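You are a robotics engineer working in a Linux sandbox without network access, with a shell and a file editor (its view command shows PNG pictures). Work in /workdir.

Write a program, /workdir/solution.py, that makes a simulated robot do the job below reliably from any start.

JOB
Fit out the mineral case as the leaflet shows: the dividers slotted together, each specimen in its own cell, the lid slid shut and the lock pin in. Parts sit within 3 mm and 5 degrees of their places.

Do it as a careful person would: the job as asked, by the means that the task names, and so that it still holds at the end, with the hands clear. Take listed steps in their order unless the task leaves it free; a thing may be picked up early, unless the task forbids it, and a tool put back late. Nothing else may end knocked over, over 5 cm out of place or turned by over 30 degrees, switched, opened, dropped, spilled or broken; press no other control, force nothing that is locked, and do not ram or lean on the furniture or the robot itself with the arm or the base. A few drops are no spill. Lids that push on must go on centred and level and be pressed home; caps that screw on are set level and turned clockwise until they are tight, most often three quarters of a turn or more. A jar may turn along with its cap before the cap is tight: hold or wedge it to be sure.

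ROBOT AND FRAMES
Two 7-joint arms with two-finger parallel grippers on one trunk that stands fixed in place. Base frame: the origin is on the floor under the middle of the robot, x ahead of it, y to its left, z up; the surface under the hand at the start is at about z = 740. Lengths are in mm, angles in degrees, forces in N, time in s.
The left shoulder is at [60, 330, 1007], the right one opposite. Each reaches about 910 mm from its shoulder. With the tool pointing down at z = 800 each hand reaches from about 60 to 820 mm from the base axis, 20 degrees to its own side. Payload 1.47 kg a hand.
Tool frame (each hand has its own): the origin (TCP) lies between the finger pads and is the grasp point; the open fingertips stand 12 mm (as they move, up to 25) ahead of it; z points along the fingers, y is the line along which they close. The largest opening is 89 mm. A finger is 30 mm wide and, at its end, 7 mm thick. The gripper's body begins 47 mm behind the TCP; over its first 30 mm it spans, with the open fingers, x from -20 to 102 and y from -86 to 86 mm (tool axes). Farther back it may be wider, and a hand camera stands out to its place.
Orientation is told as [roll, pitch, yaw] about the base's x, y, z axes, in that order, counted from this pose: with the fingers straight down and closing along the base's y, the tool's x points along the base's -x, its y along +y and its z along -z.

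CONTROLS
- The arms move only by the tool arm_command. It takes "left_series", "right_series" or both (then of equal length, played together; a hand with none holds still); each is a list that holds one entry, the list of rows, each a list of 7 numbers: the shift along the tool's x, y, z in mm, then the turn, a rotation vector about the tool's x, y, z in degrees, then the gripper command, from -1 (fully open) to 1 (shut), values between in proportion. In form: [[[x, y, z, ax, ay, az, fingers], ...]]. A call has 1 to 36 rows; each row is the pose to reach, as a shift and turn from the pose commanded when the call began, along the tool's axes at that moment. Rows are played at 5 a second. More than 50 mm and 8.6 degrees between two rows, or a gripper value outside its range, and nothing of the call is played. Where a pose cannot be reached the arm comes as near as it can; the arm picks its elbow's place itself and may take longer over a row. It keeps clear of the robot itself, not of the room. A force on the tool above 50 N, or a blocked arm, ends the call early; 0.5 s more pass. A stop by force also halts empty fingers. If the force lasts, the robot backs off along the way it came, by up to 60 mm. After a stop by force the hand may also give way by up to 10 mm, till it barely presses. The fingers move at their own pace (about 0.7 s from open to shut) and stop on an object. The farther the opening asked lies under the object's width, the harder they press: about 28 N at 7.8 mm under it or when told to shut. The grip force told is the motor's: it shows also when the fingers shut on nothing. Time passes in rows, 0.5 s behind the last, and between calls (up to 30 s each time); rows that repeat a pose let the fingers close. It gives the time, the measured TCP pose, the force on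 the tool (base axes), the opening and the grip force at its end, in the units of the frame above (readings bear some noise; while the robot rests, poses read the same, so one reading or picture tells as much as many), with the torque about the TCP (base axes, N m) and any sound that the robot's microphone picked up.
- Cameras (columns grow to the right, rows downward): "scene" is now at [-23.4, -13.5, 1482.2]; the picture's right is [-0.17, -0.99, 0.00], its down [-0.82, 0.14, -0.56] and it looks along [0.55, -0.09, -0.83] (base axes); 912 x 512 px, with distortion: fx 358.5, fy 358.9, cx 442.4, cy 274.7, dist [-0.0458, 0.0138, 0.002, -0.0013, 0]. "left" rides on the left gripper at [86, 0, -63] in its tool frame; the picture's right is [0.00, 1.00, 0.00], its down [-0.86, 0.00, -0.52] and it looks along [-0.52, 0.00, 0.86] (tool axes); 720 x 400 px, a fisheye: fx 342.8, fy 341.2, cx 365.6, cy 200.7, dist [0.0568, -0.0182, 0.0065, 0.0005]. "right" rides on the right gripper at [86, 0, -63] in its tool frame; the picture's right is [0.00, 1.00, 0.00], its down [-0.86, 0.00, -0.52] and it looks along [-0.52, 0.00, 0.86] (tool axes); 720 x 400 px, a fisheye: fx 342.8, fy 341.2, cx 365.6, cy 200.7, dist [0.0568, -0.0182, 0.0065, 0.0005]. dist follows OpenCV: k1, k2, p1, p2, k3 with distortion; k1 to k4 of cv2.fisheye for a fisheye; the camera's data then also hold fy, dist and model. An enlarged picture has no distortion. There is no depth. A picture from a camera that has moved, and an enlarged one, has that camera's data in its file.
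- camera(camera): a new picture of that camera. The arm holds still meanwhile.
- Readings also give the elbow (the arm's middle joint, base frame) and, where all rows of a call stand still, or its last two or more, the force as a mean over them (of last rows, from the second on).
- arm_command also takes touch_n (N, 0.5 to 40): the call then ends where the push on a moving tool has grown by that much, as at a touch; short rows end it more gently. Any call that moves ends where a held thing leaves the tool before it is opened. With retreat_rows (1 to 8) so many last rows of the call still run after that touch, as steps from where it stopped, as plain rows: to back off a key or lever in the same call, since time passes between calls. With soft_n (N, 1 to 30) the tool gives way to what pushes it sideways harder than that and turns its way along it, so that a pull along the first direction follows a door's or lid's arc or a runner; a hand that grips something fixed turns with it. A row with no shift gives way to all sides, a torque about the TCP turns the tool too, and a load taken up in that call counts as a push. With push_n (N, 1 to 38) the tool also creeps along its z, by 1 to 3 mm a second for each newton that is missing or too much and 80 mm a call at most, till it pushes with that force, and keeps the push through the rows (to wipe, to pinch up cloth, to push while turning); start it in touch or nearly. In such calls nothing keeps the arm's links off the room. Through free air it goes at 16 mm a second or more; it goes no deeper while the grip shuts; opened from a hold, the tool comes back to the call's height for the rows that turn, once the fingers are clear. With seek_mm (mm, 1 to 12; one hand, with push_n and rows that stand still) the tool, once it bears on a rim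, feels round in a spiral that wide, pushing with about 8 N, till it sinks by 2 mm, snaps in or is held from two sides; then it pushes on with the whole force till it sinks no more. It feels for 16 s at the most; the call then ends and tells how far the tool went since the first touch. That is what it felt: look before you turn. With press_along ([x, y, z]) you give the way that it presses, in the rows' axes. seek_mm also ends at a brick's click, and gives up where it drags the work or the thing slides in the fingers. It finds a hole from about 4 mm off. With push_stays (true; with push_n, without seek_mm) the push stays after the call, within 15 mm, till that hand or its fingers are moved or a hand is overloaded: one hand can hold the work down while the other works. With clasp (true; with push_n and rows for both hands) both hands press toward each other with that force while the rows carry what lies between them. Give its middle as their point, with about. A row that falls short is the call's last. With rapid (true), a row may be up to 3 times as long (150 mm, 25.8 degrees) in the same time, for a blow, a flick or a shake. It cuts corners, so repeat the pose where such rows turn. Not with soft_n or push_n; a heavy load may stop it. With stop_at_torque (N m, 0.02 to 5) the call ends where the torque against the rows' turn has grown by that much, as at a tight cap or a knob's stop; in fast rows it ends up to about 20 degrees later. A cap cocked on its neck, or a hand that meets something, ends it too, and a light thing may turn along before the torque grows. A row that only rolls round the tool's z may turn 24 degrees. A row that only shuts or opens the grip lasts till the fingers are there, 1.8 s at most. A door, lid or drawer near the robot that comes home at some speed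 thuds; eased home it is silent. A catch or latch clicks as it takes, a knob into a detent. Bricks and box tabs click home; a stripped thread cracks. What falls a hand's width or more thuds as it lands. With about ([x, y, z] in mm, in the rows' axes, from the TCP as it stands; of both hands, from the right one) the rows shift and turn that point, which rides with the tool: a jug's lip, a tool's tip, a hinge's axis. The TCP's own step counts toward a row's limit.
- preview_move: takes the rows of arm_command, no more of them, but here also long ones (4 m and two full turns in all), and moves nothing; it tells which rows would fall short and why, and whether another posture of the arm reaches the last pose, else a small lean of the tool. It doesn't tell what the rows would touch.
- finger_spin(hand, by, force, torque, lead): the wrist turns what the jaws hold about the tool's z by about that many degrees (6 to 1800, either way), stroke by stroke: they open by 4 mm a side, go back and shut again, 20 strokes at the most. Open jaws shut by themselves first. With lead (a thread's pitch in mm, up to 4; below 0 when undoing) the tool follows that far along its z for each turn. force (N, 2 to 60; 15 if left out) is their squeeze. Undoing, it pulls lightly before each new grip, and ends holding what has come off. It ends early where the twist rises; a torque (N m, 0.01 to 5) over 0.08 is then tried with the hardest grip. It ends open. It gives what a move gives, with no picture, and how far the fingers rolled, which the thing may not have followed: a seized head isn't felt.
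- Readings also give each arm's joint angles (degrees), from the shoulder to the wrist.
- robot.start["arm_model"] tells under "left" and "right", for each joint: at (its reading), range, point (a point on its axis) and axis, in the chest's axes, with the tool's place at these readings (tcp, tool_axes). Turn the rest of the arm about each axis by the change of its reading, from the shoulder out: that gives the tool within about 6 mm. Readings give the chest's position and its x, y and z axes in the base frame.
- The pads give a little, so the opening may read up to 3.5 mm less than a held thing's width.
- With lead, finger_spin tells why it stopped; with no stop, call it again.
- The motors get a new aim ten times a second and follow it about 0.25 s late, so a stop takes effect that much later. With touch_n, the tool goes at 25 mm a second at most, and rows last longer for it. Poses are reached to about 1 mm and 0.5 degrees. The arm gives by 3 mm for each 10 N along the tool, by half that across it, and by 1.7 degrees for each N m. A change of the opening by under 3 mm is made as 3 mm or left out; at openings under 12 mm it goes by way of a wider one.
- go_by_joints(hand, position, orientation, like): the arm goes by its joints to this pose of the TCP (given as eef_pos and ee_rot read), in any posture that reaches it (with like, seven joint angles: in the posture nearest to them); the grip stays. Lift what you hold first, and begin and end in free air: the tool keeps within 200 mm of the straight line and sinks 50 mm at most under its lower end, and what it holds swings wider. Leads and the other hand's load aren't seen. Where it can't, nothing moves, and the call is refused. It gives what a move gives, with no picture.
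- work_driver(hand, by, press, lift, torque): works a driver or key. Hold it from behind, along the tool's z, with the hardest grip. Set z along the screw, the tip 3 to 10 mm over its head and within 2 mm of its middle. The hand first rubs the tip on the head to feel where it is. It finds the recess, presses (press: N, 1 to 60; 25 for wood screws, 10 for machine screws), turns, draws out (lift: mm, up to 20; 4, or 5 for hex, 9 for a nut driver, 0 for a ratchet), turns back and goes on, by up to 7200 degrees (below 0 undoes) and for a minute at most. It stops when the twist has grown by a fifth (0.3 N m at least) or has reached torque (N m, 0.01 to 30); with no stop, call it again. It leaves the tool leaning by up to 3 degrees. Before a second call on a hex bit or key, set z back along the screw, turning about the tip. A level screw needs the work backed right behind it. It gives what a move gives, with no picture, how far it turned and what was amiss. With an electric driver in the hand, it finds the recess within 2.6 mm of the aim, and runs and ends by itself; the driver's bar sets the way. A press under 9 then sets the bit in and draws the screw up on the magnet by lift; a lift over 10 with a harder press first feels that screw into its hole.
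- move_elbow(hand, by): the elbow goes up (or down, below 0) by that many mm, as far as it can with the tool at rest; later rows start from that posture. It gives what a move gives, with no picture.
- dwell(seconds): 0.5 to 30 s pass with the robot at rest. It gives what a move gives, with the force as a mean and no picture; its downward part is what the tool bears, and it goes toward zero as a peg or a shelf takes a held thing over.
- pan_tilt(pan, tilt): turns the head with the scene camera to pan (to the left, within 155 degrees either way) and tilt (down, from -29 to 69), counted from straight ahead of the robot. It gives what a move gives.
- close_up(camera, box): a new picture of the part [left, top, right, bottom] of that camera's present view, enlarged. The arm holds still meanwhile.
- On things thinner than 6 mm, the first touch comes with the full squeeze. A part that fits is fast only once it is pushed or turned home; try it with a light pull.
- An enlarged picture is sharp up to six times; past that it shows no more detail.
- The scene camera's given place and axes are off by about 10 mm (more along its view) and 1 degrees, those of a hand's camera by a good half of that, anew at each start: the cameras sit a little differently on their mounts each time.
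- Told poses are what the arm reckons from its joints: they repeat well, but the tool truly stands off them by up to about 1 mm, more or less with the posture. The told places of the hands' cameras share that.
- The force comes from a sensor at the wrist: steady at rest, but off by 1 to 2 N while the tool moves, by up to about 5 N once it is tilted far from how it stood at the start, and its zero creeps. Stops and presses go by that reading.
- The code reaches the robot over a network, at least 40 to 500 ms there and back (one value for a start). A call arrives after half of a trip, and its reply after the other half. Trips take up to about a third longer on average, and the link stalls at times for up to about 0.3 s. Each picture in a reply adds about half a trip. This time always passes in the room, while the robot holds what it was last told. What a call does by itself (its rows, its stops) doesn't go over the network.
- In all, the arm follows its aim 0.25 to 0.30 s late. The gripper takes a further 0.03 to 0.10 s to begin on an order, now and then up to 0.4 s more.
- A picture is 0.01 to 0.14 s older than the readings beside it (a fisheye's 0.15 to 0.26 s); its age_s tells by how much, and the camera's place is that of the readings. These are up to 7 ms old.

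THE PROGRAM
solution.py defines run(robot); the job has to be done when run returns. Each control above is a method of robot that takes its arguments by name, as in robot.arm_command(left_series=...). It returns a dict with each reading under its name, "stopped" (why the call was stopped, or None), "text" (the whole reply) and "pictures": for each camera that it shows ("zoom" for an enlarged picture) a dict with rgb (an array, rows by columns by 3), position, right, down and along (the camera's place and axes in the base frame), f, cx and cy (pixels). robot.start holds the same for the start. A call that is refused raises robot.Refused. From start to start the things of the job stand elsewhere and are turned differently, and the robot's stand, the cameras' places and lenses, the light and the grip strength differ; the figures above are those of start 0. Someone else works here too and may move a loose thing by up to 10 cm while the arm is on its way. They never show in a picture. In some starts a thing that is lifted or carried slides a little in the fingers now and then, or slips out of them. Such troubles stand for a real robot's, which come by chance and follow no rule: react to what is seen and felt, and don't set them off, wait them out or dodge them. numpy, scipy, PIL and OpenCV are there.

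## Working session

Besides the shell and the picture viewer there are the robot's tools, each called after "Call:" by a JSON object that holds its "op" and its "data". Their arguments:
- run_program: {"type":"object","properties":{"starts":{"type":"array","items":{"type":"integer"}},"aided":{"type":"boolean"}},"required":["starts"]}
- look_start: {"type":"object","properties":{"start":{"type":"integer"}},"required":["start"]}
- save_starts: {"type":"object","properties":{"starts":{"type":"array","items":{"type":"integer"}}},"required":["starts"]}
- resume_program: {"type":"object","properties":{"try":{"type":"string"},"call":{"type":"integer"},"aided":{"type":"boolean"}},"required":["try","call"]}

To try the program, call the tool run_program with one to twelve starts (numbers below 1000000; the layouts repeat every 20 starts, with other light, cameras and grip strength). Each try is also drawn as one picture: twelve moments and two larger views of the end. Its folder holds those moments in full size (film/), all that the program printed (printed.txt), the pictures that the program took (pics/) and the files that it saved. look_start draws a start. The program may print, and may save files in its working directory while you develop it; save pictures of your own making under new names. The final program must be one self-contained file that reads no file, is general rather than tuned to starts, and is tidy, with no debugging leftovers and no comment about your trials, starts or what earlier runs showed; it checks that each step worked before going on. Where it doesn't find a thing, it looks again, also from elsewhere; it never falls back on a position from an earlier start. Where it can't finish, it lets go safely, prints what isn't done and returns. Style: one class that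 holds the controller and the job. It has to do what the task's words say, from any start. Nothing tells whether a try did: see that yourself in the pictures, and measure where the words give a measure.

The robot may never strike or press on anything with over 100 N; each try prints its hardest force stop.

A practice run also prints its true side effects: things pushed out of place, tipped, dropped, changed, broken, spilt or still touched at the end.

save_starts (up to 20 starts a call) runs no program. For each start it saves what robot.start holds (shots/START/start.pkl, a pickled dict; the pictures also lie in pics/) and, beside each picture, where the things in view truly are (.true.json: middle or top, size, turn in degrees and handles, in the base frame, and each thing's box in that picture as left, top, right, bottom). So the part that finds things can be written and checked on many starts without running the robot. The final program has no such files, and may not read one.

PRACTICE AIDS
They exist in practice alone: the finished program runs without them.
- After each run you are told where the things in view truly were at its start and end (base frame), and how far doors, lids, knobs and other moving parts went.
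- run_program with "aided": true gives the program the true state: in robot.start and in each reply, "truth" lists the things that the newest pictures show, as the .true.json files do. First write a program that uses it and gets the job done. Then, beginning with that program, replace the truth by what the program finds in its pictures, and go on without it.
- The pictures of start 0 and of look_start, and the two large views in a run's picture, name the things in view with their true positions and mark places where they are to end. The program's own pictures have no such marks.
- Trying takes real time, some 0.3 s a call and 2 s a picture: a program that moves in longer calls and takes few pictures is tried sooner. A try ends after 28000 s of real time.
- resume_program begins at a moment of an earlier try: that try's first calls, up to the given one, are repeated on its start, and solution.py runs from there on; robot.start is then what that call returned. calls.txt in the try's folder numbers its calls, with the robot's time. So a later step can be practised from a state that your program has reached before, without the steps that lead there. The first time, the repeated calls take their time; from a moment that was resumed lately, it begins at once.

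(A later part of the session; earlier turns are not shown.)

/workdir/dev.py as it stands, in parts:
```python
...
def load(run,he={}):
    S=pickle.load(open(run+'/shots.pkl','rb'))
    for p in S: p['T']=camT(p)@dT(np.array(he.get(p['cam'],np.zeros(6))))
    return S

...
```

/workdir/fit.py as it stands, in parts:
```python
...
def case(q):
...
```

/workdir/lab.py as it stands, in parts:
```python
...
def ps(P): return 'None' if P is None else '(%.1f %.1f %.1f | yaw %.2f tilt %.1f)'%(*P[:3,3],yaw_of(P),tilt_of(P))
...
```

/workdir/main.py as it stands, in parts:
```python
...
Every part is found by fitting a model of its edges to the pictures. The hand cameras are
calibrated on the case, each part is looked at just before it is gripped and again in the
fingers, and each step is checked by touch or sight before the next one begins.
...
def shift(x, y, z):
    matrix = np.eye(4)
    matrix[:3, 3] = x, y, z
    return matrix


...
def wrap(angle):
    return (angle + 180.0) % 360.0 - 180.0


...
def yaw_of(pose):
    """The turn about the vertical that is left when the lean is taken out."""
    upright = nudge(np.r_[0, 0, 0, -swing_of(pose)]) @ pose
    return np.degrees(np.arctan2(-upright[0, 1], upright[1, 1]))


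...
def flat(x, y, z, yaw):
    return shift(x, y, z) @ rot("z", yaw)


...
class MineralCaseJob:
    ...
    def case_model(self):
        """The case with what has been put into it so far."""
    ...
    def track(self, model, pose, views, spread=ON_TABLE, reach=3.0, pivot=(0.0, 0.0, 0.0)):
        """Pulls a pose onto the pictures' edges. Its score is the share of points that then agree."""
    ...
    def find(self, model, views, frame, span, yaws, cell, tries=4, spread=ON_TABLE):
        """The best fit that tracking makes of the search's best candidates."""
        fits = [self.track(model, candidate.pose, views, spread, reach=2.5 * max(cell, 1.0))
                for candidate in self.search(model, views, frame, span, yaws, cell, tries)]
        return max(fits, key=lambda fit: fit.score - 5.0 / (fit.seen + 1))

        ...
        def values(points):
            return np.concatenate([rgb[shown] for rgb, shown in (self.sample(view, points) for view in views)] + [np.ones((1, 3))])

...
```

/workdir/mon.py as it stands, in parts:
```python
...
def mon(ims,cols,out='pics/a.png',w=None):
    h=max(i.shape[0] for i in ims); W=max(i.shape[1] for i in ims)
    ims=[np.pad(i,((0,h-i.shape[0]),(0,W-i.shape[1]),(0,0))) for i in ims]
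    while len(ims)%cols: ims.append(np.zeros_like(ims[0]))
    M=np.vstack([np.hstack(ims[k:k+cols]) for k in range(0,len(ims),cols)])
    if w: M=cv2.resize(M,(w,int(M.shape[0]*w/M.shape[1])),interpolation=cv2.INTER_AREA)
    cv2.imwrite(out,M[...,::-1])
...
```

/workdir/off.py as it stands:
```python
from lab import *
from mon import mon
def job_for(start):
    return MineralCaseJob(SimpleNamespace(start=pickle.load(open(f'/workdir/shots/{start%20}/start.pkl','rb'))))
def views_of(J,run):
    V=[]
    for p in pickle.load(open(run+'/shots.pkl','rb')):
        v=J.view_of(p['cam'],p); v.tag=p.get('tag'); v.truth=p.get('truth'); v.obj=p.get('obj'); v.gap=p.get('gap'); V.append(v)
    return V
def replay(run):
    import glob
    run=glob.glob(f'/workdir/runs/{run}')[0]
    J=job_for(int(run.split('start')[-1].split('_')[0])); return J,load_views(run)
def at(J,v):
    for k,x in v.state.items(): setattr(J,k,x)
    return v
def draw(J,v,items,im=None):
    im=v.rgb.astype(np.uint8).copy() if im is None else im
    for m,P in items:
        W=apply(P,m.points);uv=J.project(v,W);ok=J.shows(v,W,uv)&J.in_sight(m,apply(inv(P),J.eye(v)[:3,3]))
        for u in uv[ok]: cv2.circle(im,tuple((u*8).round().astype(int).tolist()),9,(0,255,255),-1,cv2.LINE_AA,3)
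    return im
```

```bash
cd /workdir; cat v.py mon.py ed.py lg sm ik.py; python3 - <<'E'
import pickle
s=pickle.load(open('shots/0/start.pkl','rb'))
print(str(s['arm_model'])[:1500])
E
ls runs | tail -40 | tr '\n' ' '; df -h /workdir | tail -1
```

```text
import sys
from off import *
J,V=replay(sys.argv[1]); ns=[int(a) for a in sys.argv[2:]]
if not ns: print([(n,v.by) for n,v in V.items()])
else: mon([V[n].rgb.astype(np.uint8) for n in ns],2 if len(ns)<7 else 3,w=1400)
import sys,pickle,cv2,numpy as np
def mon(ims,cols,out='pics/a.png',w=None):
    h=max(i.shape[0] for i in ims); W=max(i.shape[1] for i in ims)
    ims=[np.pad(i,((0,h-i.shape[0]),(0,W-i.shape[1]),(0,0))) for i in ims]
    while len(ims)%cols: ims.append(np.zeros_like(ims[0]))
    M=np.vstack([np.hstack(ims[k:k+cols]) for k in range(0,len(ims),cols)])
    if w: M=cv2.resize(M,(w,int(M.shape[0]*w/M.shape[1])),interpolation=cv2.INTER_AREA)
    cv2.imwrite(out,M[...,::-1])
if __name__=='__main__':
    S=pickle.load(open(sys.argv[1]+'/shots.pkl','rb'))
    mon([S[int(k)]['rgb'] for k in sys.argv[2].split(',')],int(sys.argv[3]),w=int(sys.argv[4]) if len(sys.argv)>4 else None)
def sub(f,a,b,n=1):
    import glob; f=glob.glob('/workdir/src/'+f+'*')[0] if not f.endswith('.py') else f
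    s=open(f).read(); assert s.count(a)==n,(f,a,s.count(a)); open(f,'w').write(s.replace(a,b))
def between(f,a,b,new):
    import glob; f=glob.glob('/workdir/src/'+f+'*')[0]
    s=open(f).read(); i=s.index(a); j=s.index(b,i+1) if b else len(s); open(f,'w').write(s[:i]+new+s[j:])
#!/bin/bash
# lg RUN [from-pattern] [n]: compact log
f=$(ls -d /workdir/runs/$1*|head -1)/log.txt
sed -E 's/ q\[[^]]*\]//; s/stopped in row ([0-9]+) \((left|right) hand\): /r\1 /; s/the force on the tool changed by/dF/' $f | awk -v p="${2:-=====}" '$0~p{f=1} f' | head -${3:-60} | cut -c1-${W:-190}
#!/bin/bash
# sm RUN: troubles per start
for d in /workdir/runs/$1*; do echo "## $(basename $d) calls $(grep -c '^#' $d/log.txt) slips $(grep -c 'left the tool' $d/log.txt)"; awk '/=====/{s=$2 $3} /TROUBLE/{print "  " s, NR, $0} /Traceback|Error/{print}' $d/log.txt | cut -c1-150 | head -${2:-8}; done
from off import *
from scipy.optimize import least_squares
st=pickle.load(open('shots/0/start.pkl','rb')); 
def fk(h,q):
    m=st['arm_model'][h]; T=np.eye(4); pts=[]
    for j,a in zip(m['joints'],q):
        p=np.array(j['point']); pts.append(apply(T,p)); T=T@shift(*p)@nudge(np.r_[0,0,0,np.array(j['axis'])*(a-j['at'])])@shift(*-p)
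    t=shift(*m['tcp']); t[:3,:3]=np.array(m['tool_axes']).T
    return shift(0,0,1007.2)@T@t,np.array(pts)+(0,0,1007.2)
def ik(h,P,q0):
    r=least_squares(lambda q:np.r_[step_of(inv(P)@fk(h,q)[0]),0.02*(q-q0),0.1*q[2]],np.array(q0,float)); return r.x,norm(r.fun[:6])
if __name__=='__main__':
    print(st['arm_model']['left'].keys(),[j['range'] for j in st['arm_model']['left']['joints']]); print(fk('left',HOME['left'][1])[0].round(2))
    for y in(60,140):
      for roll in (0,):
        P=shift(430,y,930)@rot('x',90)@rot('z',roll)
        for q0 in([0,0,0,90,90,90,60],[0,0,0,90,-90,90,-60],[0,0,0,120,60,90,0],[0,0,0,120,-60,90,0]):
            q,e=ik('left',P,q0); print(y,roll,q.round(),round(e,1),fk('left',q)[1][3].round())
{'left': {'at': [39.45, -12.63, -13.73, 123.94, -3.22, 68.46, -152.69], 'range': [[-175.0, 175.0], [-116.0, 118.0], [-175.0, 175.0], [-3.0, 181.0], [-175.0, 175.0], [-95.0, 178.0], [-175.0, 175.0]], 'point': [[60.0, 330.0, 0.0], [60.0, 330.0, 0.0], [10.5, 370.7, 285.9], [56.9, 348.7, 297.1], [367.3, 193.8, 242.7], [367.3, 193.8, 242.7], [434.8, 159.2, 145.6]], 'axis': [[0.0, 0.0, -1.0], [0.6355, 0.7721, 0.0], [0.1688, -0.1389, -0.9758], [0.4384, 0.8973, -0.0519], [-0.8266, 0.4252, 0.3687], [0.4576, 0.8892, 0.0004], [0.0012, -0.0011, 1.0]], 'slides': [False, False, False, False, False, False, False], 'tcp': [434.6, 159.3, -4.2], 'tool_axes': [[-1.0, -0.0014, 0.0012], [-0.0014, 1.0, 0.0011], [-0.0012, 0.0011, -1.0]]}, 'right': {'at': [80.48, -31.7, -46.62, 119.93, -22.64, 83.58, -138.9], 'range': [[-175.0, 175.0], [-116.0, 118.0], [-175.0, 175.0], [-3.0, 181.0], [-175.0, 175.0], [-95.0, 178.0], [-175.0, 175.0]], 'point': [[60.0, -330.0, 0.0], [60.0, -330.0, 0.0], [34.5, -481.9, 249.3], [77.2, -457.9, 268.2], [359.2, -251.2, 301.1], [359.2, -251.2, 301.1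], [416.5, -201.2, 204.1]], 'axis': [[0.0, 0.0, 1.0], [-0.9862, 0.1654, 0.0], [-0.0869, -0.5183, 0.8508], [-0.575, 0.7235, 0.382], [0.7484, 0.6538, -0.1117], [-0.6579, 0.7531, -0.0006], [0.0005, -0.0003, -1.0]], 'slides': [False, False, False, False, False, False, False], 'tcp': [416.5, -201.2, 54.3], 'tool_axes': [[-1.0, -0.0007, -0.0005], [-0.0006, 1.0, -0.0003], [0.0005, -0.0003, -1.0]]}}
017_start10 017_start11 017_start12 017_start13 017_start14 017_start15 017_start16 017_start17 017_start18 017_start19 018_start3 018_start8 019_start3 019_start8 020_start0 020_start1 020_start10 020_start13 020_start3 020_start5 021_start22 021_start24 021_start26 021_start27 021_start29 021_start30 021_start31 021_start32 021_start33 021_start34 021_start35 021_start36 022_start22 022_start27 022_start29 022_start30 022_start36 022_start37 022_start38 022_start39 /dev/vda        252G  7.2G   74G   9% /
```

```bash
cd /workdir; python3 - <<'E'
from off import *
for r in ('022_start39','020_start1'):
    J,V=replay(r)
    print(r,[(n,v.camera[0],v.by[:7]) for n,v in V.items() if n>40][:60])
E
grep -n "TROUBLE\|=====" runs/022_start39/log.txt runs/020_start1/log.txt | head -30
```

```text
022_start39 [(43, 'l', 'calibra'), (46, 'l', 'calibra'), (49, 's', 'prepare'), (50, 's', 'table_v'), (51, 's', 'table_v'), (52, 's', 'table_v'), (53, 's', 'table_v'), (54, 's', 'table_v'), (55, 's', 'table_v'), (56, 's', 'map_tab'), (57, 's', 'map_tab'), (61, 'r', 'inspect'), (68, 'r', 'align'), (79, 'r', 'align'), (90, 'r', 'align'), (98, 'r', 'inspect'), (105, 'r', 'align'), (119, 's', 'table_v'), (120, 's', 'table_v'), (121, 's', 'table_v'), (122, 's', 'table_v'), (123, 's', 'table_v'), (124, 's', 'table_v'), (125, 's', 'map_tab'), (126, 's', 'map_tab'), (130, 'r', 'inspect'), (133, 'r', 'inspect'),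 (136, 'r', 'inspect'), (139, 's', 'table_v'), (140, 's', 'table_v'), (141, 's', 'table_v'), (142, 's', 'table_v'), (143, 's', 'table_v'), (144, 's', 'table_v'), (145, 's', 'map_tab'), (146, 's', 'map_tab'), (150, 'r', 'inspect'), (153, 'r', 'inspect'), (160, 'r', 'align'), (171, 'r', 'align'), (179, 's', 'table_v'), (180, 's', 'table_v'), (181, 's', 'table_v'), (182, 's', 'table_v'), (183, 's', 'table_v'), (184, 's', 'table_v'), (185, 's', 'map_tab'), (186, 's', 'map_tab'), (190, 'r', 'inspect'), (193, 'r', 'inspect'), (196, 'r', 'inspect'), (199, 's', 'table_v'), (200, 's', 'table_v'), (201, 's', 'table_v'), (202, 's', 'table_v'), (203, 's', 'table_v'), (204, 's', 'table_v'), (205, 's', 'map_tab'), (206, 's', 'map_tab'), (210, 'r', 'inspect')]
020_start1 [(43, 'l', 'calibra'), (46, 'l', 'calibra'), (49, 's', 'prepare'), (50, 's', 'table_v'), (51, 's', 'table_v'), (52, 's', 'table_v'), (53, 's', 'table_v'), (54, 's', 'table_v'), (55, 's', 'table_v'), (56, 's', 'map_tab'), (57, 's', 'map_tab'), (61, 'r', 'inspect'), (68, 'r', 'align'), (76, 'r', 'inspect'), (83, 'r', 'align'), (90, 'r', 'inspect'), (100, 's', 'table_v'), (101, 's', 'table_v'), (102, 's', 'table_v'), (103, 's', 'table_v'), (104, 's', 'table_v'), (105, 's', 'table_v'), (106, 's', 'map_tab'), (107, 's', 'map_tab'), (111, 'r', 'inspect'), (118, 's', 'table_v'), (119, 's', 'table_v'), (120, 's', 'table_v'), (121, 's', 'table_v'), (122, 's', 'table_v'), (123, 's', 'table_v'), (124, 's', 'map_tab'), (125, 's', 'map_tab'), (129, 'r', 'inspect'), (136, 's', 'table_v'), (137, 's', 'table_v'), (138, 's', 'table_v'), (139, 's', 'table_v'), (140, 's', 'table_v'), (141, 's', 'table_v'), (142, 's', 'map_tab'), (143, 's', 'map_tab'), (147, 'r', 'inspect'), (154, 's', 'table_v'), (155, 's', 'table_v'), (156, 's', 'table_v'),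 (157, 's', 'table_v'), (158, 's', 'table_v'), (159, 's', 'table_v'), (160, 's', 'map_tab'), (161, 's', 'map_tab'), (165, 'r', 'inspect'), (172, 's', 'run')]
runs/022_start39/log.txt:1:   ===== prepare () after call 0 real 0
runs/022_start39/log.txt:66:   ===== seat_divider (0,) after call 56 real 136
runs/022_start39/log.txt:119:   ===== seat_divider (1,) after call 95 real 240
runs/022_start39/log.txt:145:   TROUBLE it was lost on the way
runs/022_start39/log.txt:217:   TROUBLE it was lost on the way
runs/020_start1/log.txt:1:   ===== prepare () after call 0 real 0
runs/020_start1/log.txt:66:   ===== seat_divider (0,) after call 56 real 112
runs/020_start1/log.txt:88:   ===== seat_divider (1,) after call 73 real 141
runs/020_start1/log.txt:106:   ===== seat_divider (2,) after call 87 real 166
runs/020_start1/log.txt:116:   TROUBLE it was lost on the way
runs/020_start1/log.txt:138:   TROUBLE the fingers met something on their way down
runs/020_start1/log.txt:160:   TROUBLE the fingers met something on their way down
runs/020_start1/log.txt:182:   TROUBLE the fingers met something on their way down
runs/020_start1/log.txt:204:   TROUBLE the fingers met something on their way down
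```

```bash
cd /workdir; python3 - <<'E'
from off import *
J,V=replay('022_start39'); a=[V[n].rgb.astype(np.uint8) for n in (105,130,160)]
J,W=replay('020_start1'); a+=[W[n].rgb.astype(np.uint8) for n in (90,111)]
J,V=replay('022_start39'); v=at(J,V[120]); a.append(v.rgb.astype(np.uint8))
mon(a,3,w=1600)
E
sed -n 119,150p runs/022_start39/log.txt | sed -E 's/ q\[[^]]*\]//' | cut -c1-220
```

```text
   ===== seat_divider (1,) after call 95 real 240
#96 t181.3  right=13 -> [377.5, -415.6, 889.5] [-0.1, 0.0, 86.9] F[0.0, -0.2, -0.1]  gap 17.8  
#98 close_up right
   find inspect (381.9 -381.3 747.6 | yaw 87.40 tilt 0.0) moved [-0.7 -2.4  0.6  0.   0.   0.4] score 0.98/158
#99 t184.3  right=3 -> [379.6, -414.8, 803.8] [0.1, 0.0, 87.2] F[-0.5, 0.2, -0.4]  gap 17.8  
#100 t186.4  right=7 touch_n=5.0 -> [379.6, -414.9, 779.1] [0.0, 0.0, 87.1] F[0.5, 0.1, 0.0]  gap 17.8  
   feel grasp left 0.0
#101 t188.2  right=3 -> [379.6, -414.9, 779.0] [0.0, 0.0, 87.1] F[0.5, 0.0, 0.0]  gap 3.8  
#102 t189.8  right=4 -> [379.8, -414.9, 804.0] [0.0, 0.0, 87.1] F[-0.1, -0.2, -0.2]  gap 3.8  
#103 t193.7  right=15 -> [392.6, -130.7, 835.4] [0.1, 0.0, -178.9] F[0.1, 0.1, 0.1]  gap 3.8  
#105 close_up right
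   track refit_case (362.1 -158.3 740.1 | yaw -178.91 tilt 0.0) moved [ 0.1 -0.4  0.1  0.   0.   0. ] score 0.88/241
   held moved [ 0.1  1.7  0.   0.   0.  -0. ]
#106 t196.2  right=1 -> [397.0, -129.8, 830.1] [0.0, -1.0, -178.9] F[-0.6, 0.2, -0.6]  gap 3.8  
#107 t200.5  right=18 touch_n=6.0 -> [398.7, -129.8, 804.6] [0.2, -0.4, -178.9] F[1.1, 0.1, 1.6]  gap 3.8  
#108 t202.7  right=10 touch_n=6.0 -> [398.0, -129.7, 789.8] [0.2, -0.4, -178.8] F[0.2, 0.0, 0.4]  gap 3.8 STOP stopped in row 7 (right hand): the force on the tool changed by as much as was asked; the commanded pose now 
   feel enter_divider left 15.9
#109 t204.8  right=8 touch_n=20.0 -> [399.9, -129.3, 784.7] [0.3, 0.3, -178.8] F[-0.4, 0.4, -0.6]  gap 3.8 STOP stopped in row 7 (right hand): the force on the tool changed by as much as was asked; the commanded pose now
   feel enter_divider left 14.7
#110 t205.7  right=1 -> [398.6, -129.5, 788.8] [-0.2, 0.4, -178.9] F[-0.1, 0.1, -0.6]  gap 3.8  
#111 t207.2  right=6 touch_n=6.0 -> [399.3, -129.6, 784.0] [-0.2, 0.4, -178.9] F[0.2, 0.3, -0.1]  gap 3.8 STOP stopped in row 4 (right hand): the force on the tool changed by as much as was asked; the commanded pose now 
   feel enter_divider left 10.0
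#112 t209.4  right=7 -> [407.2, -245.0, 847.2] [0.1, -0.3, -179.4] F[0.4, 0.1, 0.1]  gap 3.8  
#113 t212.9  right=14 touch_n=10.0 -> [408.3, -244.1, 817.3] [0.1, 0.0, -179.2] F[-1.5, 0.9, 6.1] T[0.03, -0.1, 0.01] gap 3.8  
   feel seat_divider left 0.0
#114 t214.6  right=7 -> [397.2, -165.5, 845.4] [0.2, -0.3, -179.2] F[-0.1, -0.1, -0.5]  gap 0.0 STOP stopped in row 5 (right hand): the held thing left the tool; the commanded pose is now the measured one 
   TROUBLE it was lost on the way
#115 t216.1  right=3 -> [397.2, -165.2, 845.4] [0.1, -0.3, -179.1] F[-0.1, -0.1, -0.2]  gap 8.0  
#116 t218.0  right=6 -> [396.9, -165.3, 905.5] [0.1, -0.2, -179.1] F[0.1, 0.0, -0.1]  gap 8.0  
#117 t219.8  right=5 -> [399.7, -330.7, 1000.0] [-0.1, 0.1, 179.9] F[-0.2, 0.0, 0.2]  gap 8.0  
#118 t221.5 go_by_joints hand=right position=[250.0, -560.0, 1050.0] -> [249.8, -560.1, 1050.1] [0.0, -0.1, -180.0] F[0.4, 0.1, -0.5]  gap 8.0  
#119 close_up scene
```

View /workdir/pics/a.png

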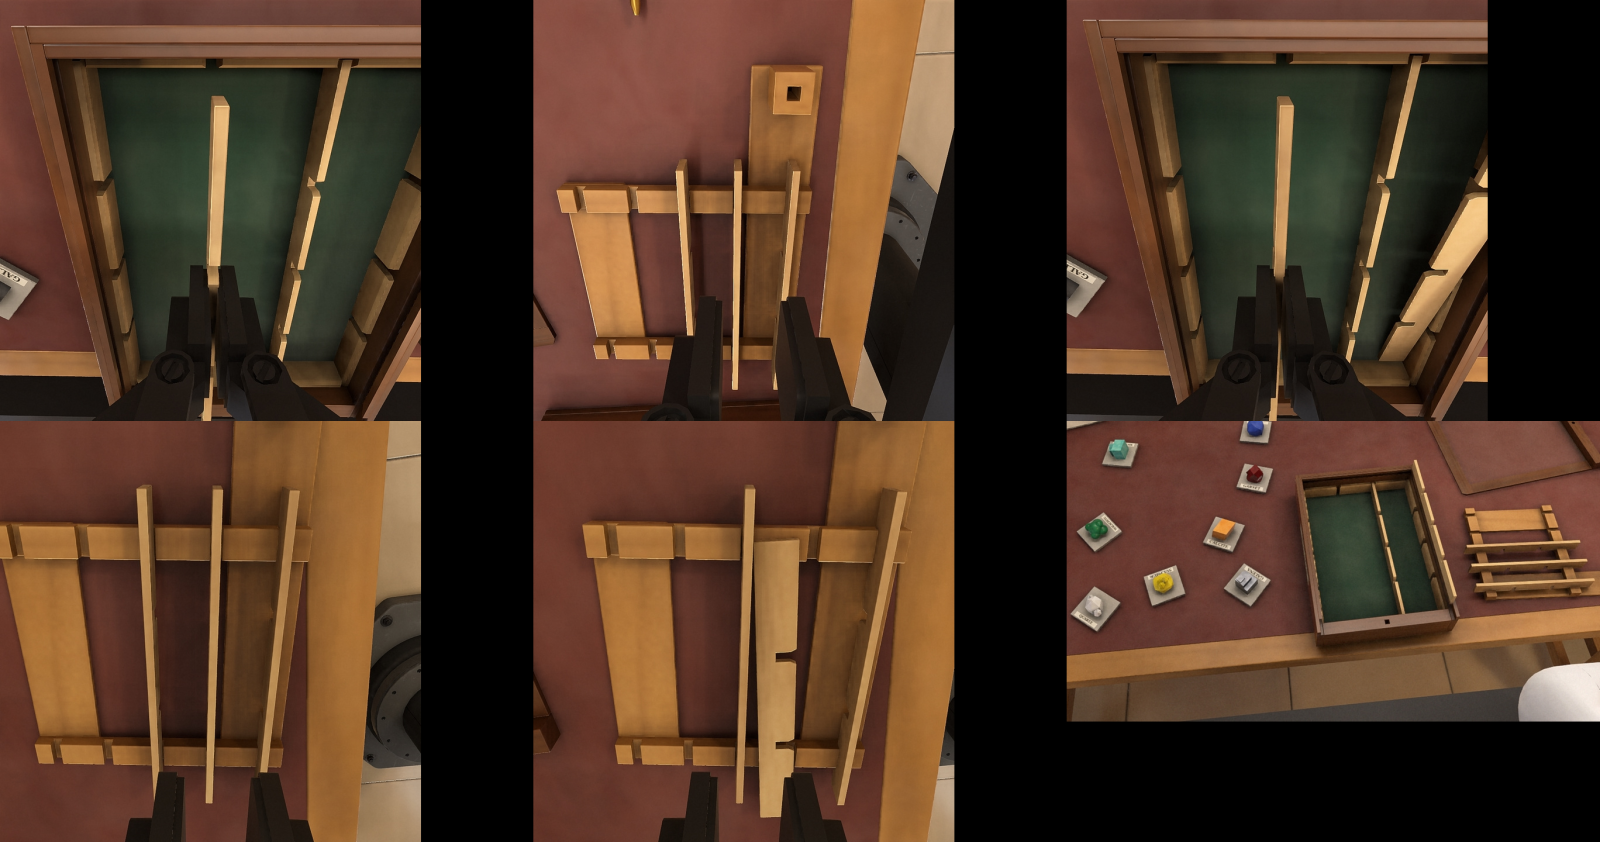

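```bash
cd /workdir; sed -n 66,118p runs/022_start39/log.txt | sed -E 's/ q\[[^]]*\]//; s/stopped in row ([0-9]+) \((left|right) hand\): /r\1 /; s/the force on the tool changed by as much.*/touch/' | cut -c1-170; grep -h "camera " runs/022_start39/log.txt | grep -v "^#"; for d in runs/022*; do echo $d $(grep "feel enter_divider" $d/log.txt | awk '{print $4}'); done
```

```text
   ===== seat_divider (0,) after call 56 real 136
#57 camera scene
#58 t104.9 go_by_joints hand=right position=[400.0, -330.0, 1000.0] -> [401.4, -328.6, 1000.0] [0.4, 0.0, 179.9] F[0.0, -0.3, -0.4]  gap 88.9  
#59 t108.2  right=12 -> [408.4, -414.5, 886.8] [0.1, -0.5, 88.5] F[-0.1, 0.0, -0.2]  gap 17.8  
#61 close_up right
   find inspect (412.9 -382.5 748.2 | yaw 87.67 tilt 0.0) moved [-1.9 -3.5  1.2  0.   0.  -0.8] score 1.00/158
#62 t112.0  right=3 -> [409.3, -417.5, 804.7] [-0.1, 0.4, 87.6] F[0.3, 0.1, -0.1]  gap 17.8  
#63 t114.2  right=7 touch_n=5.0 -> [409.8, -417.0, 779.9] [0.0, 0.4, 87.6] F[0.1, -0.4, -0.3]  gap 17.8  
   feel grasp left 0.0
#64 t115.7  right=3 -> [409.6, -416.9, 779.0] [0.0, 0.4, 87.6] F[0.1, -0.4, -0.1]  gap 3.8  
#65 t117.3  right=4 -> [409.4, -416.9, 804.2] [0.0, 0.4, 87.6] F[-0.1, 0.1, -0.6]  gap 3.8  
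#66 t121.0  right=15 -> [392.7, -183.8, 835.3] [0.1, 0.1, -178.7] F[0.2, 0.2, -0.5]  gap 3.8  
#68 close_up right
   track refit_case (362.2 -158.5 740.4 | yaw -178.89 tilt 0.0) moved [ 0.7  1.4  0.4  0.   0.  -0.1] score 0.84/209
   held moved [ 1.3  1.7  0.  -0.   0.  -0. ]
#69 t123.6  right=1 -> [399.1, -184.2, 830.8] [-0.1, -0.9, -178.8] F[0.1, -0.1, -0.5]  gap 3.8  
#70 t127.9  right=18 touch_n=6.0 -> [401.0, -184.1, 804.7] [0.1, -0.2, -178.8] F[0.6, -0.2, 1.7]  gap 3.8  
#71 t130.3  right=11 touch_n=6.0 -> [400.3, -183.8, 789.5] [0.1, -0.2, -178.7] F[0.0, -0.1, 1.1]  gap 3.8 STOP r8 touch
   feel enter_divider left 15.6
#72 t132.2  right=8 touch_n=20.0 -> [401.6, -183.7, 786.6] [0.2, -0.1, -178.7] F[-0.5, 0.2, -0.4]  gap 3.8 STOP r6 touch
   feel enter_divider left 16.6
#73 t133.1  right=1 -> [401.3, -184.4, 790.4] [0.2, -0.1, -178.7] F[-0.1, -0.1, -0.6]  gap 3.8  
#74 t134.7  right=7 touch_n=6.0 -> [401.1, -184.0, 786.5] [0.2, -0.1, -178.8] F[0.1, 0.1, -0.3]  gap 3.8 STOP r4 touch
   feel enter_divider left 12.5
#75 t137.5  right=6 -> [407.6, -244.7, 846.8] [-0.2, 0.3, -179.2] F[-0.5, 0.0, -0.8]  gap 3.8  
#76 t141.3  right=14 touch_n=10.0 -> [408.1, -244.0, 818.1] [-0.2, 0.6, -179.1] F[0.2, 0.1, 0.7]  gap 3.8 STOP r14 touch
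   feel seat_divider left 4.3
#77 t143.4  right=6 -> [393.7, -185.3, 835.9] [-0.3, -0.4, -179.0] F[-0.3, -0.1, -0.3]  gap 3.8  
#79 close_up right
   track refit_case (362.6 -158.6 740.4 | yaw -178.91 tilt 0.0) moved [-0.4  0.1  0.4  0.   0.  -0. ] score 0.82/214
   held moved [ 3.5  1.9  0.  -0.   0.   0. ]
#80 t145.9  right=1 -> [402.4, -183.9, 830.0] [0.1, -1.0, -178.6] F[-0.4, 0.2, -0.2]  gap 3.8  
#81 t150.3  right=18 touch_n=6.0 -> [403.9, -184.0, 805.0] [0.2, -0.3, -178.5] F[0.8, -0.2, 1.7]  gap 3.8  
#82 t152.8  right=10 touch_n=6.0 -> [403.3, -183.9, 784.3] [0.2, -0.1, -178.6] F[-0.2, 0.2, 0.4]  gap 3.8 STOP r9 touch
   feel enter_divider left 10.4
#83 t154.4  right=6 touch_n=20.0 -> [403.4, -183.7, 784.1] [0.3, -0.1, -178.7] F[-0.6, 0.1, 0.3]  gap 3.8 STOP r4 touch
   feel enter_divider left 14.1
#84 t155.3  right=1 -> [403.2, -183.9, 787.2] [0.3, -0.1, -178.7] F[0.0, 0.0, -0.3]  gap 3.8  
#85 t157.0  right=6 touch_n=6.0 -> [403.9, -183.5, 782.4] [0.3, 0.4, -178.7] F[0.3, 0.1, -0.4]  gap 3.8 STOP r5 touch
   feel enter_divider left 8.4
#86 t158.9  right=6 -> [407.9, -246.1, 846.6] [-0.3, -0.1, -179.2] F[-0.1, 0.2, -0.6]  gap 3.8  
#87 t162.9  right=14 touch_n=10.0 -> [408.8, -245.6, 817.4] [-0.3, -0.1, -179.1] F[-0.3, 0.3, 0.9]  gap 3.8 STOP r14 touch
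   feel seat_divider left 3.5
#88 t164.9  right=6 -> [394.2, -185.5, 835.8] [-0.1, -0.1, -179.1] F[0.1, 0.0, -0.5]  gap 3.8  
#90 close_up right
   track refit_case (362.2 -158.7 740.5 | yaw -178.91 tilt 0.0) moved [0.4 0.1 0.5 0.  0.  0. ] score 0.82/211
   held moved [ 4.2  2.2  0.   0.   0.  -0. ]
#91 t167.4  right=1 -> [402.2, -183.7, 830.2] [0.2, -1.1, -179.1] F[0.1, 0.2, -0.5]  gap 3.8  
#92 t171.7  right=18 touch_n=6.0 -> [404.4, -183.9, 804.9] [0.4, 0.1, -179.0] F[1.2, 0.5, 0.3]  gap 3.8  
#93 t174.7  right=11 touch_n=6.0 -> [404.3, -184.3, 774.2] [0.4, -0.1, -178.9] F[0.3, -0.9, -0.1]  gap 3.8  
   feel enter_divider left 0.0
#94 t176.2  right=3 -> [404.3, -184.3, 774.3] [0.4, 0.0, -178.9] F[-0.3, -0.1, -0.3]  gap 14.0  
#95 t178.0  right=5 -> [403.4, -183.6, 834.9] [0.4, 0.1, -178.9] F[0.3, 0.7, -0.2]  gap 14.0  
   camera right [-4.27  3.99 -8.52 -0.1  -0.48 -0.33 -0.41] (366.2 -158.4 740.0 | yaw -178.92 tilt 0.0)
   camera right [-4.26  4.01 -8.54 -0.09 -0.48 -0.33 -0.4 ] (366.2 -158.4 740.0 | yaw -178.92 tilt 0.0)
   camera left [-0.46  6.33  8.04  0.25  0.08  0.18 -0.09] (362.9 -157.1 740.0 | yaw -178.74 tilt 0.0)
   camera left [-0.47  6.33  8.04  0.25  0.08  0.18 -0.09] (362.9 -157.1 740.0 | yaw -178.74 tilt 0.0)
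   camera scene [  9.02  -7.23 -12.41  -0.28   0.24  -0.44   0.09] (362.9 -157.1 740.0 | yaw -178.74 tilt 0.0)
runs/022_start22 5.5 4.9 5.2 4.9 5.1
runs/022_start27 4.8 5.1 4.9 5.4 5.7
runs/022_start29 4.8 5.2 3.9 5.1 4.8
runs/022_start30 4.3 4.2 4.7 4.7 4.5
runs/022_start36 4.8 5.0 5.1 4.5 4.7
runs/022_start37 3.8 4.1 4.5 4.7 4.5
runs/022_start38 14.8 18.5 13.3 12.7 15.5 10.0 0.0 5.1 5.2 5.9 4.8
runs/022_start39 15.6 16.6 12.5 10.4 14.1 8.4 0.0 15.9 14.7 10.0 11.5 14.6 9.1
```

```bash
cd /workdir; sed -n 1,65p runs/022_start39/log.txt | grep -v "^#" | cut -c1-150|head -20; python3 - <<'E'
from off import *
for r in ('022_start39','022_start38','022_start37','022_start22'):
  J,V=replay(r)
  print(r,[(n,[a['centre'][:2]+[a['yaw']] for a in v.truth if 'case' in a['name']][:1]) for n,v in V.items() if n in (12,20,43,61,68,79,90,105)])
E
grep -h "camera right\|camera left" runs/02[12]*/log.txt | grep -v "^#" | awk 'NR%2==0' | cut -c1-110 | paste - - | cut -c1-230 | sed 's/ | yaw//g; s/tilt 0.0//g; s/  */ /g'
```

```text
   ===== prepare () after call 0 real 0
   sight (369.0 -164.7 730.7 | yaw -178.97 tilt 0.7) 0.96
   sight (368.5 -164.9 729.1 | yaw -178.93 tilt 0.7) 0.90
   sight (360.5 -161.8 730.0 | yaw -178.94 tilt 0.1) 0.91
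   sight (372.8 -157.1 730.1 | yaw -178.89 tilt 1.1) 0.86
   sight (368.0 -164.1 730.1 | yaw -178.92 tilt 0.7) 0.84
   camera right [-4.27  3.99 -8.52 -0.1  -0.48 -0.33 -0.41] (366.2 -158.4 740.0 | yaw -178.92 tilt 0.0)
   camera right [-4.26  4.01 -8.54 -0.09 -0.48 -0.33 -0.4 ] (366.2 -158.4 740.0 | yaw -178.92 tilt 0.0)
   sight (367.4 -164.3 743.5 | yaw -178.61 tilt 0.2) 0.95
   sight (367.4 -163.7 743.8 | yaw -178.61 tilt 0.2) 0.88
   sight (356.5 -162.8 744.0 | yaw -178.64 tilt 0.2) 0.83
   sight (370.7 -154.1 743.5 | yaw -178.61 tilt 0.4) 0.94
   sight (367.6 -164.5 744.0 | yaw -178.62 tilt 0.2) 0.93
   camera left [-0.46  6.33  8.04  0.25  0.08  0.18 -0.09] (362.9 -157.1 740.0 | yaw -178.74 tilt 0.0)
   camera left [-0.47  6.33  8.04  0.25  0.08  0.18 -0.09] (362.9 -157.1 740.0 | yaw -178.74 tilt 0.0)
   sight (368.5 -144.1 727.5 | yaw -178.97 tilt 0.5) 0.86
   camera scene [  9.02  -7.23 -12.41  -0.28   0.24  -0.44   0.09] (362.9 -157.1 740.0 | yaw -178.74 tilt 0.0)
   find survey (362.9 -157.1 740.0 | yaw -178.75 tilt 0.0) moved [-0. -0.  0.  0.  0. -0.] score 0.87/1033
   SURVEY (362.9 -157.1 740.0 | yaw -178.74 tilt 0.0) {'pin': [[360.0, -558.0]], 'long': [[410.0, -380.0]], 'lid': [[555.0, -428.0]], 'short': [[320.0
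022_start39 [(43, [[364.0, -158.0, -179.0]]), (61, [[364.0, -158.0, -179.0]]), (68, [[364.0, -158.0, -179.0]]), (79, [[364.0, -158.0, -179.0]]), (90, [[364.0, -158.0, -179.0]]), (105, [[364.0, -158.0, -179.0]])]
022_start38 [(43, [[529.0, -209.0, -85.0]]), (61, [[529.0, -209.0, -85.0]]), (68, [[529.0, -209.0, -85.0]]), (79, [[528.0, -209.0, -85.0]]), (90, [[528.0, -209.0, -85.0]]), (105, [[528.0, -209.0, -85.0]])]
022_start37 [(43, [[493.0, -201.0, -95.0]]), (61, [[493.0, -201.0, -95.0]]), (68, [[493.0, -201.0, -95.0]])]
022_start22 [(43, [[574.0, -147.0, -8.0]]), (61, [[574.0, -147.0, -8.0]]), (68, [[574.0, -147.0, -8.0]])]
 camera right [ 5.55 6.42 -1.34 -0.05 0.01 0.54 0.02] (574.7 -147.1 740.0 -8.31 )	 camera left [-0.26 -0.79 10.41 -0.01 -0.17 0.09 0.32] (574.1 -147.1 740.0 -8.18 )
 camera right [ 4.82 2.59 7.65 -0.28 0.1 0.08 0.02] (402.9 -202.3 740.0 -102.07 )	 camera left [-1.7 1.11 1.08 -0.44 -0.17 0.13 0.17] (402.6 -202.2 740.0 -102.16 )
 camera right [ 6.11 0.53 -13.53 -0.07 -0.02 0.25 0.13] (503.8 -223.1 740.0 -90.24 )	 camera left [-0.48 1.7 -7.19 -0.44 -0.26 0.49 0.15] (502.3 -223.7 740.0 -90.36 )
 camera right [ 1.4 -5.91 -7.02 -0.21 0.16 -0.6 0.3 ] (544.1 -261.7 740.0 -27.27 )	 camera left [-0.82 2.22 -6.05 -0.01 0.24 -0.03 0.37] (544.8 -261.6 740.0 -27.28 )
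 camera right [ 1.94 0.31 -2.92 -0.17 -0.17 0.02 -0.16] (469.4 -218.6 740.0 -89.57 )	 camera left [-0.3 -3.15 -5.23 -0.54 0.31 -0.41 0.17] (469.2 -219.1 740.0 -89.41 )
 camera right [-2.92 -4.55 2.68 0.03 -0.13 0.11 0.17] (696.7 -207.6 740.0 112.16 )	 camera left [ 3.91 -1.35 -7.52 -0.03 -0.2 0.52 0.15] (695.8 -206.8 740.0 112.47 )
 camera right [ 6.3 -1.22 -6.62 0.75 0.31 -0.03 -0.02] (449.4 -149.3 740.0 -86.87 )	 camera left [-3.24 1.73 0.6 0.02 -0.36 -0.08 0.27] (449.0 -150.0 740.0 -86.79 )
 camera right [ 2.68 -6.12 3.68 -0.13 -0.08 0.57 0.15] (542.7 -241.0 740.0 -177.82 )	 camera left [-5.17 0.84 -2.78 -0.06 0.2 -0.69 0.28] (542.1 -239.7 740.0 -177.48 )
 camera right [-7.06 4.78 0.59 0.34 0.11 0.75 -0.06] (598.7 -165.8 740.0 164.47 )	 camera left [-1.81 -8.54 1.89 -0.44 -0.48 0.09 0.1 ] (598.8 -165.9 740.0 164.42 )
 camera right [ 1.26 5.47 -0.57 -0.69 0.42 -0.01 0.23] (591.1 -204.7 740.0 -90.67 )	 camera left [ 0.18 -1.52 -13.9 0.27 -0.03 -0.19 0.53] (590.7 -206.2 740.0 -90.72 )
 camera right [-0.56 -1.24 -6.57 0.06 0.18 0.39 0.02] (455.3 -66.0 740.0 -88.31 )	 camera left [ 3.68 6.07 -4.91 -0.01 0.22 0.07 0.17] (455.0 -65.9 740.0 -88.30 )
 camera right [ 3.33 -3.74 2.18 -0.16 0.42 0.44 -0.19] (543.2 -113.7 740.0 -179.01 )	 camera left [-0.58 1.56 12.42 0.2 0.48 0.22 -0.03] (542.9 -114.2 740.0 -179.20 )
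 camera right [ 5.74 6.6 -1.6 -0. -0.02 0.33 0.14] (574.7 -147.1 740.0 -8.14 )	 camera left [-0.33 -0.74 10.28 -0.01 -0.15 0.08 0.41] (574.0 -147.1 740.0 -8.17 )
 camera right [ 2.07 -6.06 -7.14 -0.28 0.04 -0.54 0.39] (543.9 -261.8 740.0 -27.37 )	 camera left [-0.59 2.46 -5.9 0. 0.21 -0.04 0.32] (544.7 -261.5 740.0 -27.29 )
 camera right [ 2.09 0.39 -2.79 -0.16 -0.19 -0. -0.17] (469.3 -218.7 740.0 -89.56 )	 camera left [ 0.18 -2.68 -4.93 -0.43 0.15 -0.14 0.09] (469.3 -219.0 740.0 -89.75 )
 camera right [-3.21 -4.58 2.91 0.02 -0.03 -0.05 0.08] (696.7 -207.6 740.0 112.34 )	 camera left [ 3.96 -1.54 -7.65 -0.08 -0.21 0.53 0.16] (695.8 -206.8 740.0 112.45 )
 camera right [ 3.65 -3.65 2.3 -0.18 0.32 0.56 -0.16] (543.1 -113.7 740.0 -179.19 )	 camera left [-0.77 1.74 12.61 0.26 0.52 0.11 -0.07] (543.0 -114.1 740.0 -179.10 )
 camera right [ 9.39 -4.24 -4.52 0.76 -0.16 0.25 0.06] (491.5 -201.8 740.0 -94.94 )	 camera left [ -2.11 -4.41 -10.8 -0.27 0.27 -0.07 0.13] (492.6 -201.4 740.0 -94.87 )
 camera right [ 0.97 0.41 0.95 -0.58 0.49 -0.98 0.03] (528.4 -208.5 740.0 -84.90 )	 camera left [ -4.28 -3.04 -17.57 -0.29 -0.09 -0.21 0.43] (528.1 -202.2 740.0 94.96 )
 camera right [-4.26 4.01 -8.54 -0.09 -0.48 -0.33 -0.4 ] (366.2 -158.4 740.0 -178.92 )	 camera left [-0.47 6.33 8.04 0.25 0.08 0.18 -0.09] (362.9 -157.1 740.0 -178.74 )
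```

```bash
cd /workdir; cat > t23.py <<'E'
from off import *
J,V=replay('022_start39'); m=J.case_model()
cal=[v for v in V.values() if v.by=='calibrate' and v.camera=='right']
at(J,V[61]); C=flat(366.2,-158.4,740,-178.92); ims=[]
for v in cal:
    f=J.track(m,C,[v],(2,2,2,.5,.5,.5),1.5); print(v.n,ps(v.tool),ps(f.pose),round(f.score,2),f.seen)
    ims.append(draw(J,v,[(m,C)]))
v=at(J,V[68]); f=J.track(m,J.case,[v],FLAT_ON_TABLE,2.5); print(ps(f.pose),f.score); ims.append(draw(J,v,[(m,f.pose)]))
for dx in(2,4):
  f=J.track(m,shift(dx,0,0)@J.case,[v],FLAT_ON_TABLE,1.5); print(ps(f.pose),f.score)
mon(ims,3,w=1800)
E
python3 t23.py
```

```text
15 (329.7 -85.5 938.2 | yaw -147.58 tilt 0.2) (366.1 -158.4 740.0 | yaw -178.92 tilt 0.2) 0.96 491
18 (398.1 -216.0 931.1 | yaw -151.65 tilt 0.1) (366.0 -158.4 740.0 | yaw -178.92 tilt 0.2) 0.9 533
21 (370.3 -166.9 888.5 | yaw 128.15 tilt 0.1) (366.2 -158.6 740.2 | yaw -178.88 tilt 0.6) 0.9 555
24 (358.1 -161.5 889.8 | yaw -70.87 tilt 0.3) (366.3 -158.2 740.1 | yaw -178.86 tilt 0.5) 0.85 531
27 (374.0 -155.8 860.0 | yaw -150.89 tilt 0.3) (365.9 -158.3 740.2 | yaw -178.92 tilt 0.2) 0.88 511
(362.2 -158.5 740.4 | yaw -178.89 tilt 0.0) 0.8373205741626795
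(365.1 -158.5 740.4 | yaw -178.87 tilt 0.0) 0.7713178294573644
(365.1 -158.5 740.4 | yaw -178.87 tilt 0.0) 0.7674418604651163
```

View /workdir/pics/a.png

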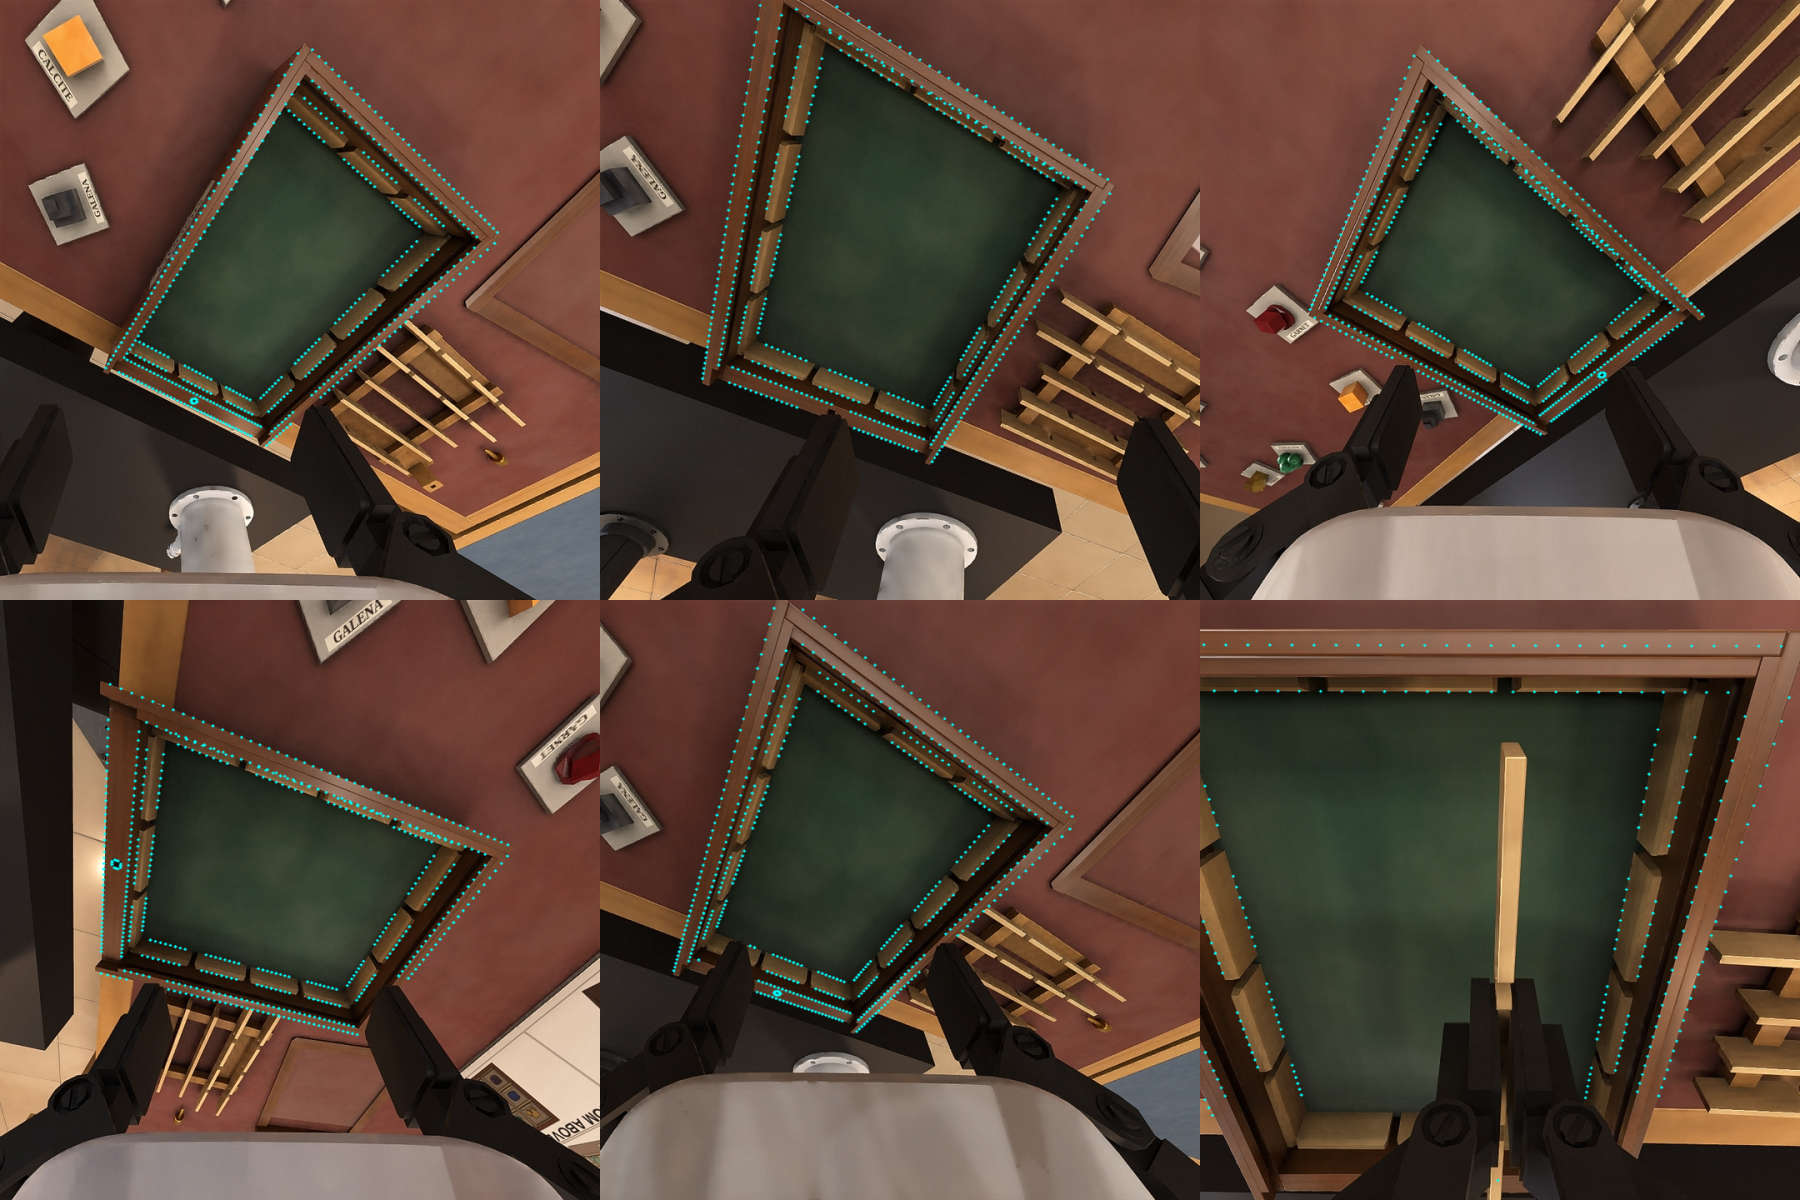

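```bash
cd /workdir; cat > t24.py <<'E'
from off import *
import glob
from multiprocessing import Pool
def model2(J):
    m=J.case_model()
    return m
def work(r):
    J,V=replay(r); out=[]
    for v in V.values():
        if v.by!='align': continue
        at(J,v); m=J.case_model(); T=[a for a in v.truth or [] if 'case' in a['name']]
        if not T: continue
        T=flat(*T[0]['centre'][:2],740,T[0]['yaw'])
        if abs(wrap(yaw_of(T)-yaw_of(J.case)))>5: continue
        fits=[]
        for dx,dy in((0,0),(3,0),(-3,0),(0,3),(0,-3),(3,3),(-3,-3),(3,-3),(-3,3)):
            f=J.track(m,J.case@shift(dx,dy,0),[v],FLAT_ON_TABLE,2.5); fits.append((*(inv(T)@f.pose)[:2,3],f.score,f.seen))
        t=time.time(); f=J.find(m,[v],J.case,7.0,(-1,0,1),0.7,3,FLAT_ON_TABLE); t=time.time()-t; fits.append((*(inv(T)@f.pose)[:2,3],f.score,f.seen))
        out.append((r,v.n,v.step,np.array(fits),t)); del v.rgb,v.tone
    return out
if __name__=='__main__':
    runs=[p.split('/')[-1] for p in sorted(glob.glob('runs/022*')+glob.glob('runs/021_start3[2-5]')+glob.glob('runs/021_start24'))]
    R=sum(Pool(2).map(work,runs),[]); pickle.dump(R,open('refit.pkl','wb'))
E
time python3 t24.py; python3 - <<'E'
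import pickle,numpy as np
np.set_printoptions(suppress=True,precision=2,linewidth=200)
R=pickle.load(open('/workdir/refit.pkl','rb')); print(len(R),np.mean([r[4] for r in R]))
for r,n,st,F,t in R:
    d=np.linalg.norm(F[:,:2]-F[0,:2],axis=1); cnt=F[:,2]*F[:,3]; k=cnt[:9].argmax()
    if d[k]>0.7 or d[9]>0.7: print(r,n,st[1],F[0],'count',F[k],'find',F[9])
print('share of offset starts that end elsewhere',np.mean([np.linalg.norm(F[1:9,:2]-F[0,:2],axis=1)>0.7 for _,_,_,F,_ in R]))
E
```

```text
194 0.7096224371919927
021_start33 68 (0,) [  0.42   0.09   0.82 255.  ] count [ -3.97   0.12   0.91 235.  ] find [ -3.96   0.13   0.91 235.  ]
021_start33 83 (1,) [  0.01   0.15   0.9  308.  ] count [  0.01   0.15   0.9  308.  ] find [ -4.34   0.18   0.91 301.  ]
021_start33 113 (1,) [  0.02   0.08   0.9  304.  ] count [ -4.44   0.12   0.9  307.  ] find [  0.02   0.09   0.9  304.  ]
021_start34 68 (0,) [ -0.18   0.34   0.85 272.  ] count [ -0.18   0.34   0.85 272.  ] find [ -4.5    0.32   0.87 249.  ]
022_start30 87 (0,) [ -0.13  -0.18   0.9  264.  ] count [ -3.82  -0.19   0.84 284.  ] find [ -0.13  -0.18   0.89 264.  ]
022_start39 68 (0,) [  1.8    0.5    0.84 209.  ] count [ -1.1    0.5    0.77 258.  ] find [ -5.59   0.49   0.94 232.  ]
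022_start39 79 (0,) [  1.42   0.59   0.81 214.  ] count [ -1.33   0.59   0.88 234.  ] find [ -1.33   0.59   0.88 234.  ]
022_start39 90 (0,) [  1.86   0.65   0.82 211.  ] count [ -0.78   0.65   0.89 234.  ] find [ -0.78   0.65   0.89 234.  ]
022_start39 105 (1,) [  1.94   0.23   0.88 241.  ] count [ -0.81   0.23   0.93 265.  ] find [  3.75   0.23   0.94 239.  ]
022_start39 160 (1,) [  2.12   0.26   0.8  241.  ] count [ -0.78   0.24   0.77 286.  ] find [  3.55   0.26   0.87 236.  ]
022_start39 171 (1,) [  1.81   0.08   0.8  241.  ] count [ -0.99   0.06   0.86 265.  ] find [ -0.99   0.06   0.86 265.  ]
share of offset starts that end elsewhere 0.791881443298969
real	1m42.347s
user	3m12.601s
sys	0m5.309s
```

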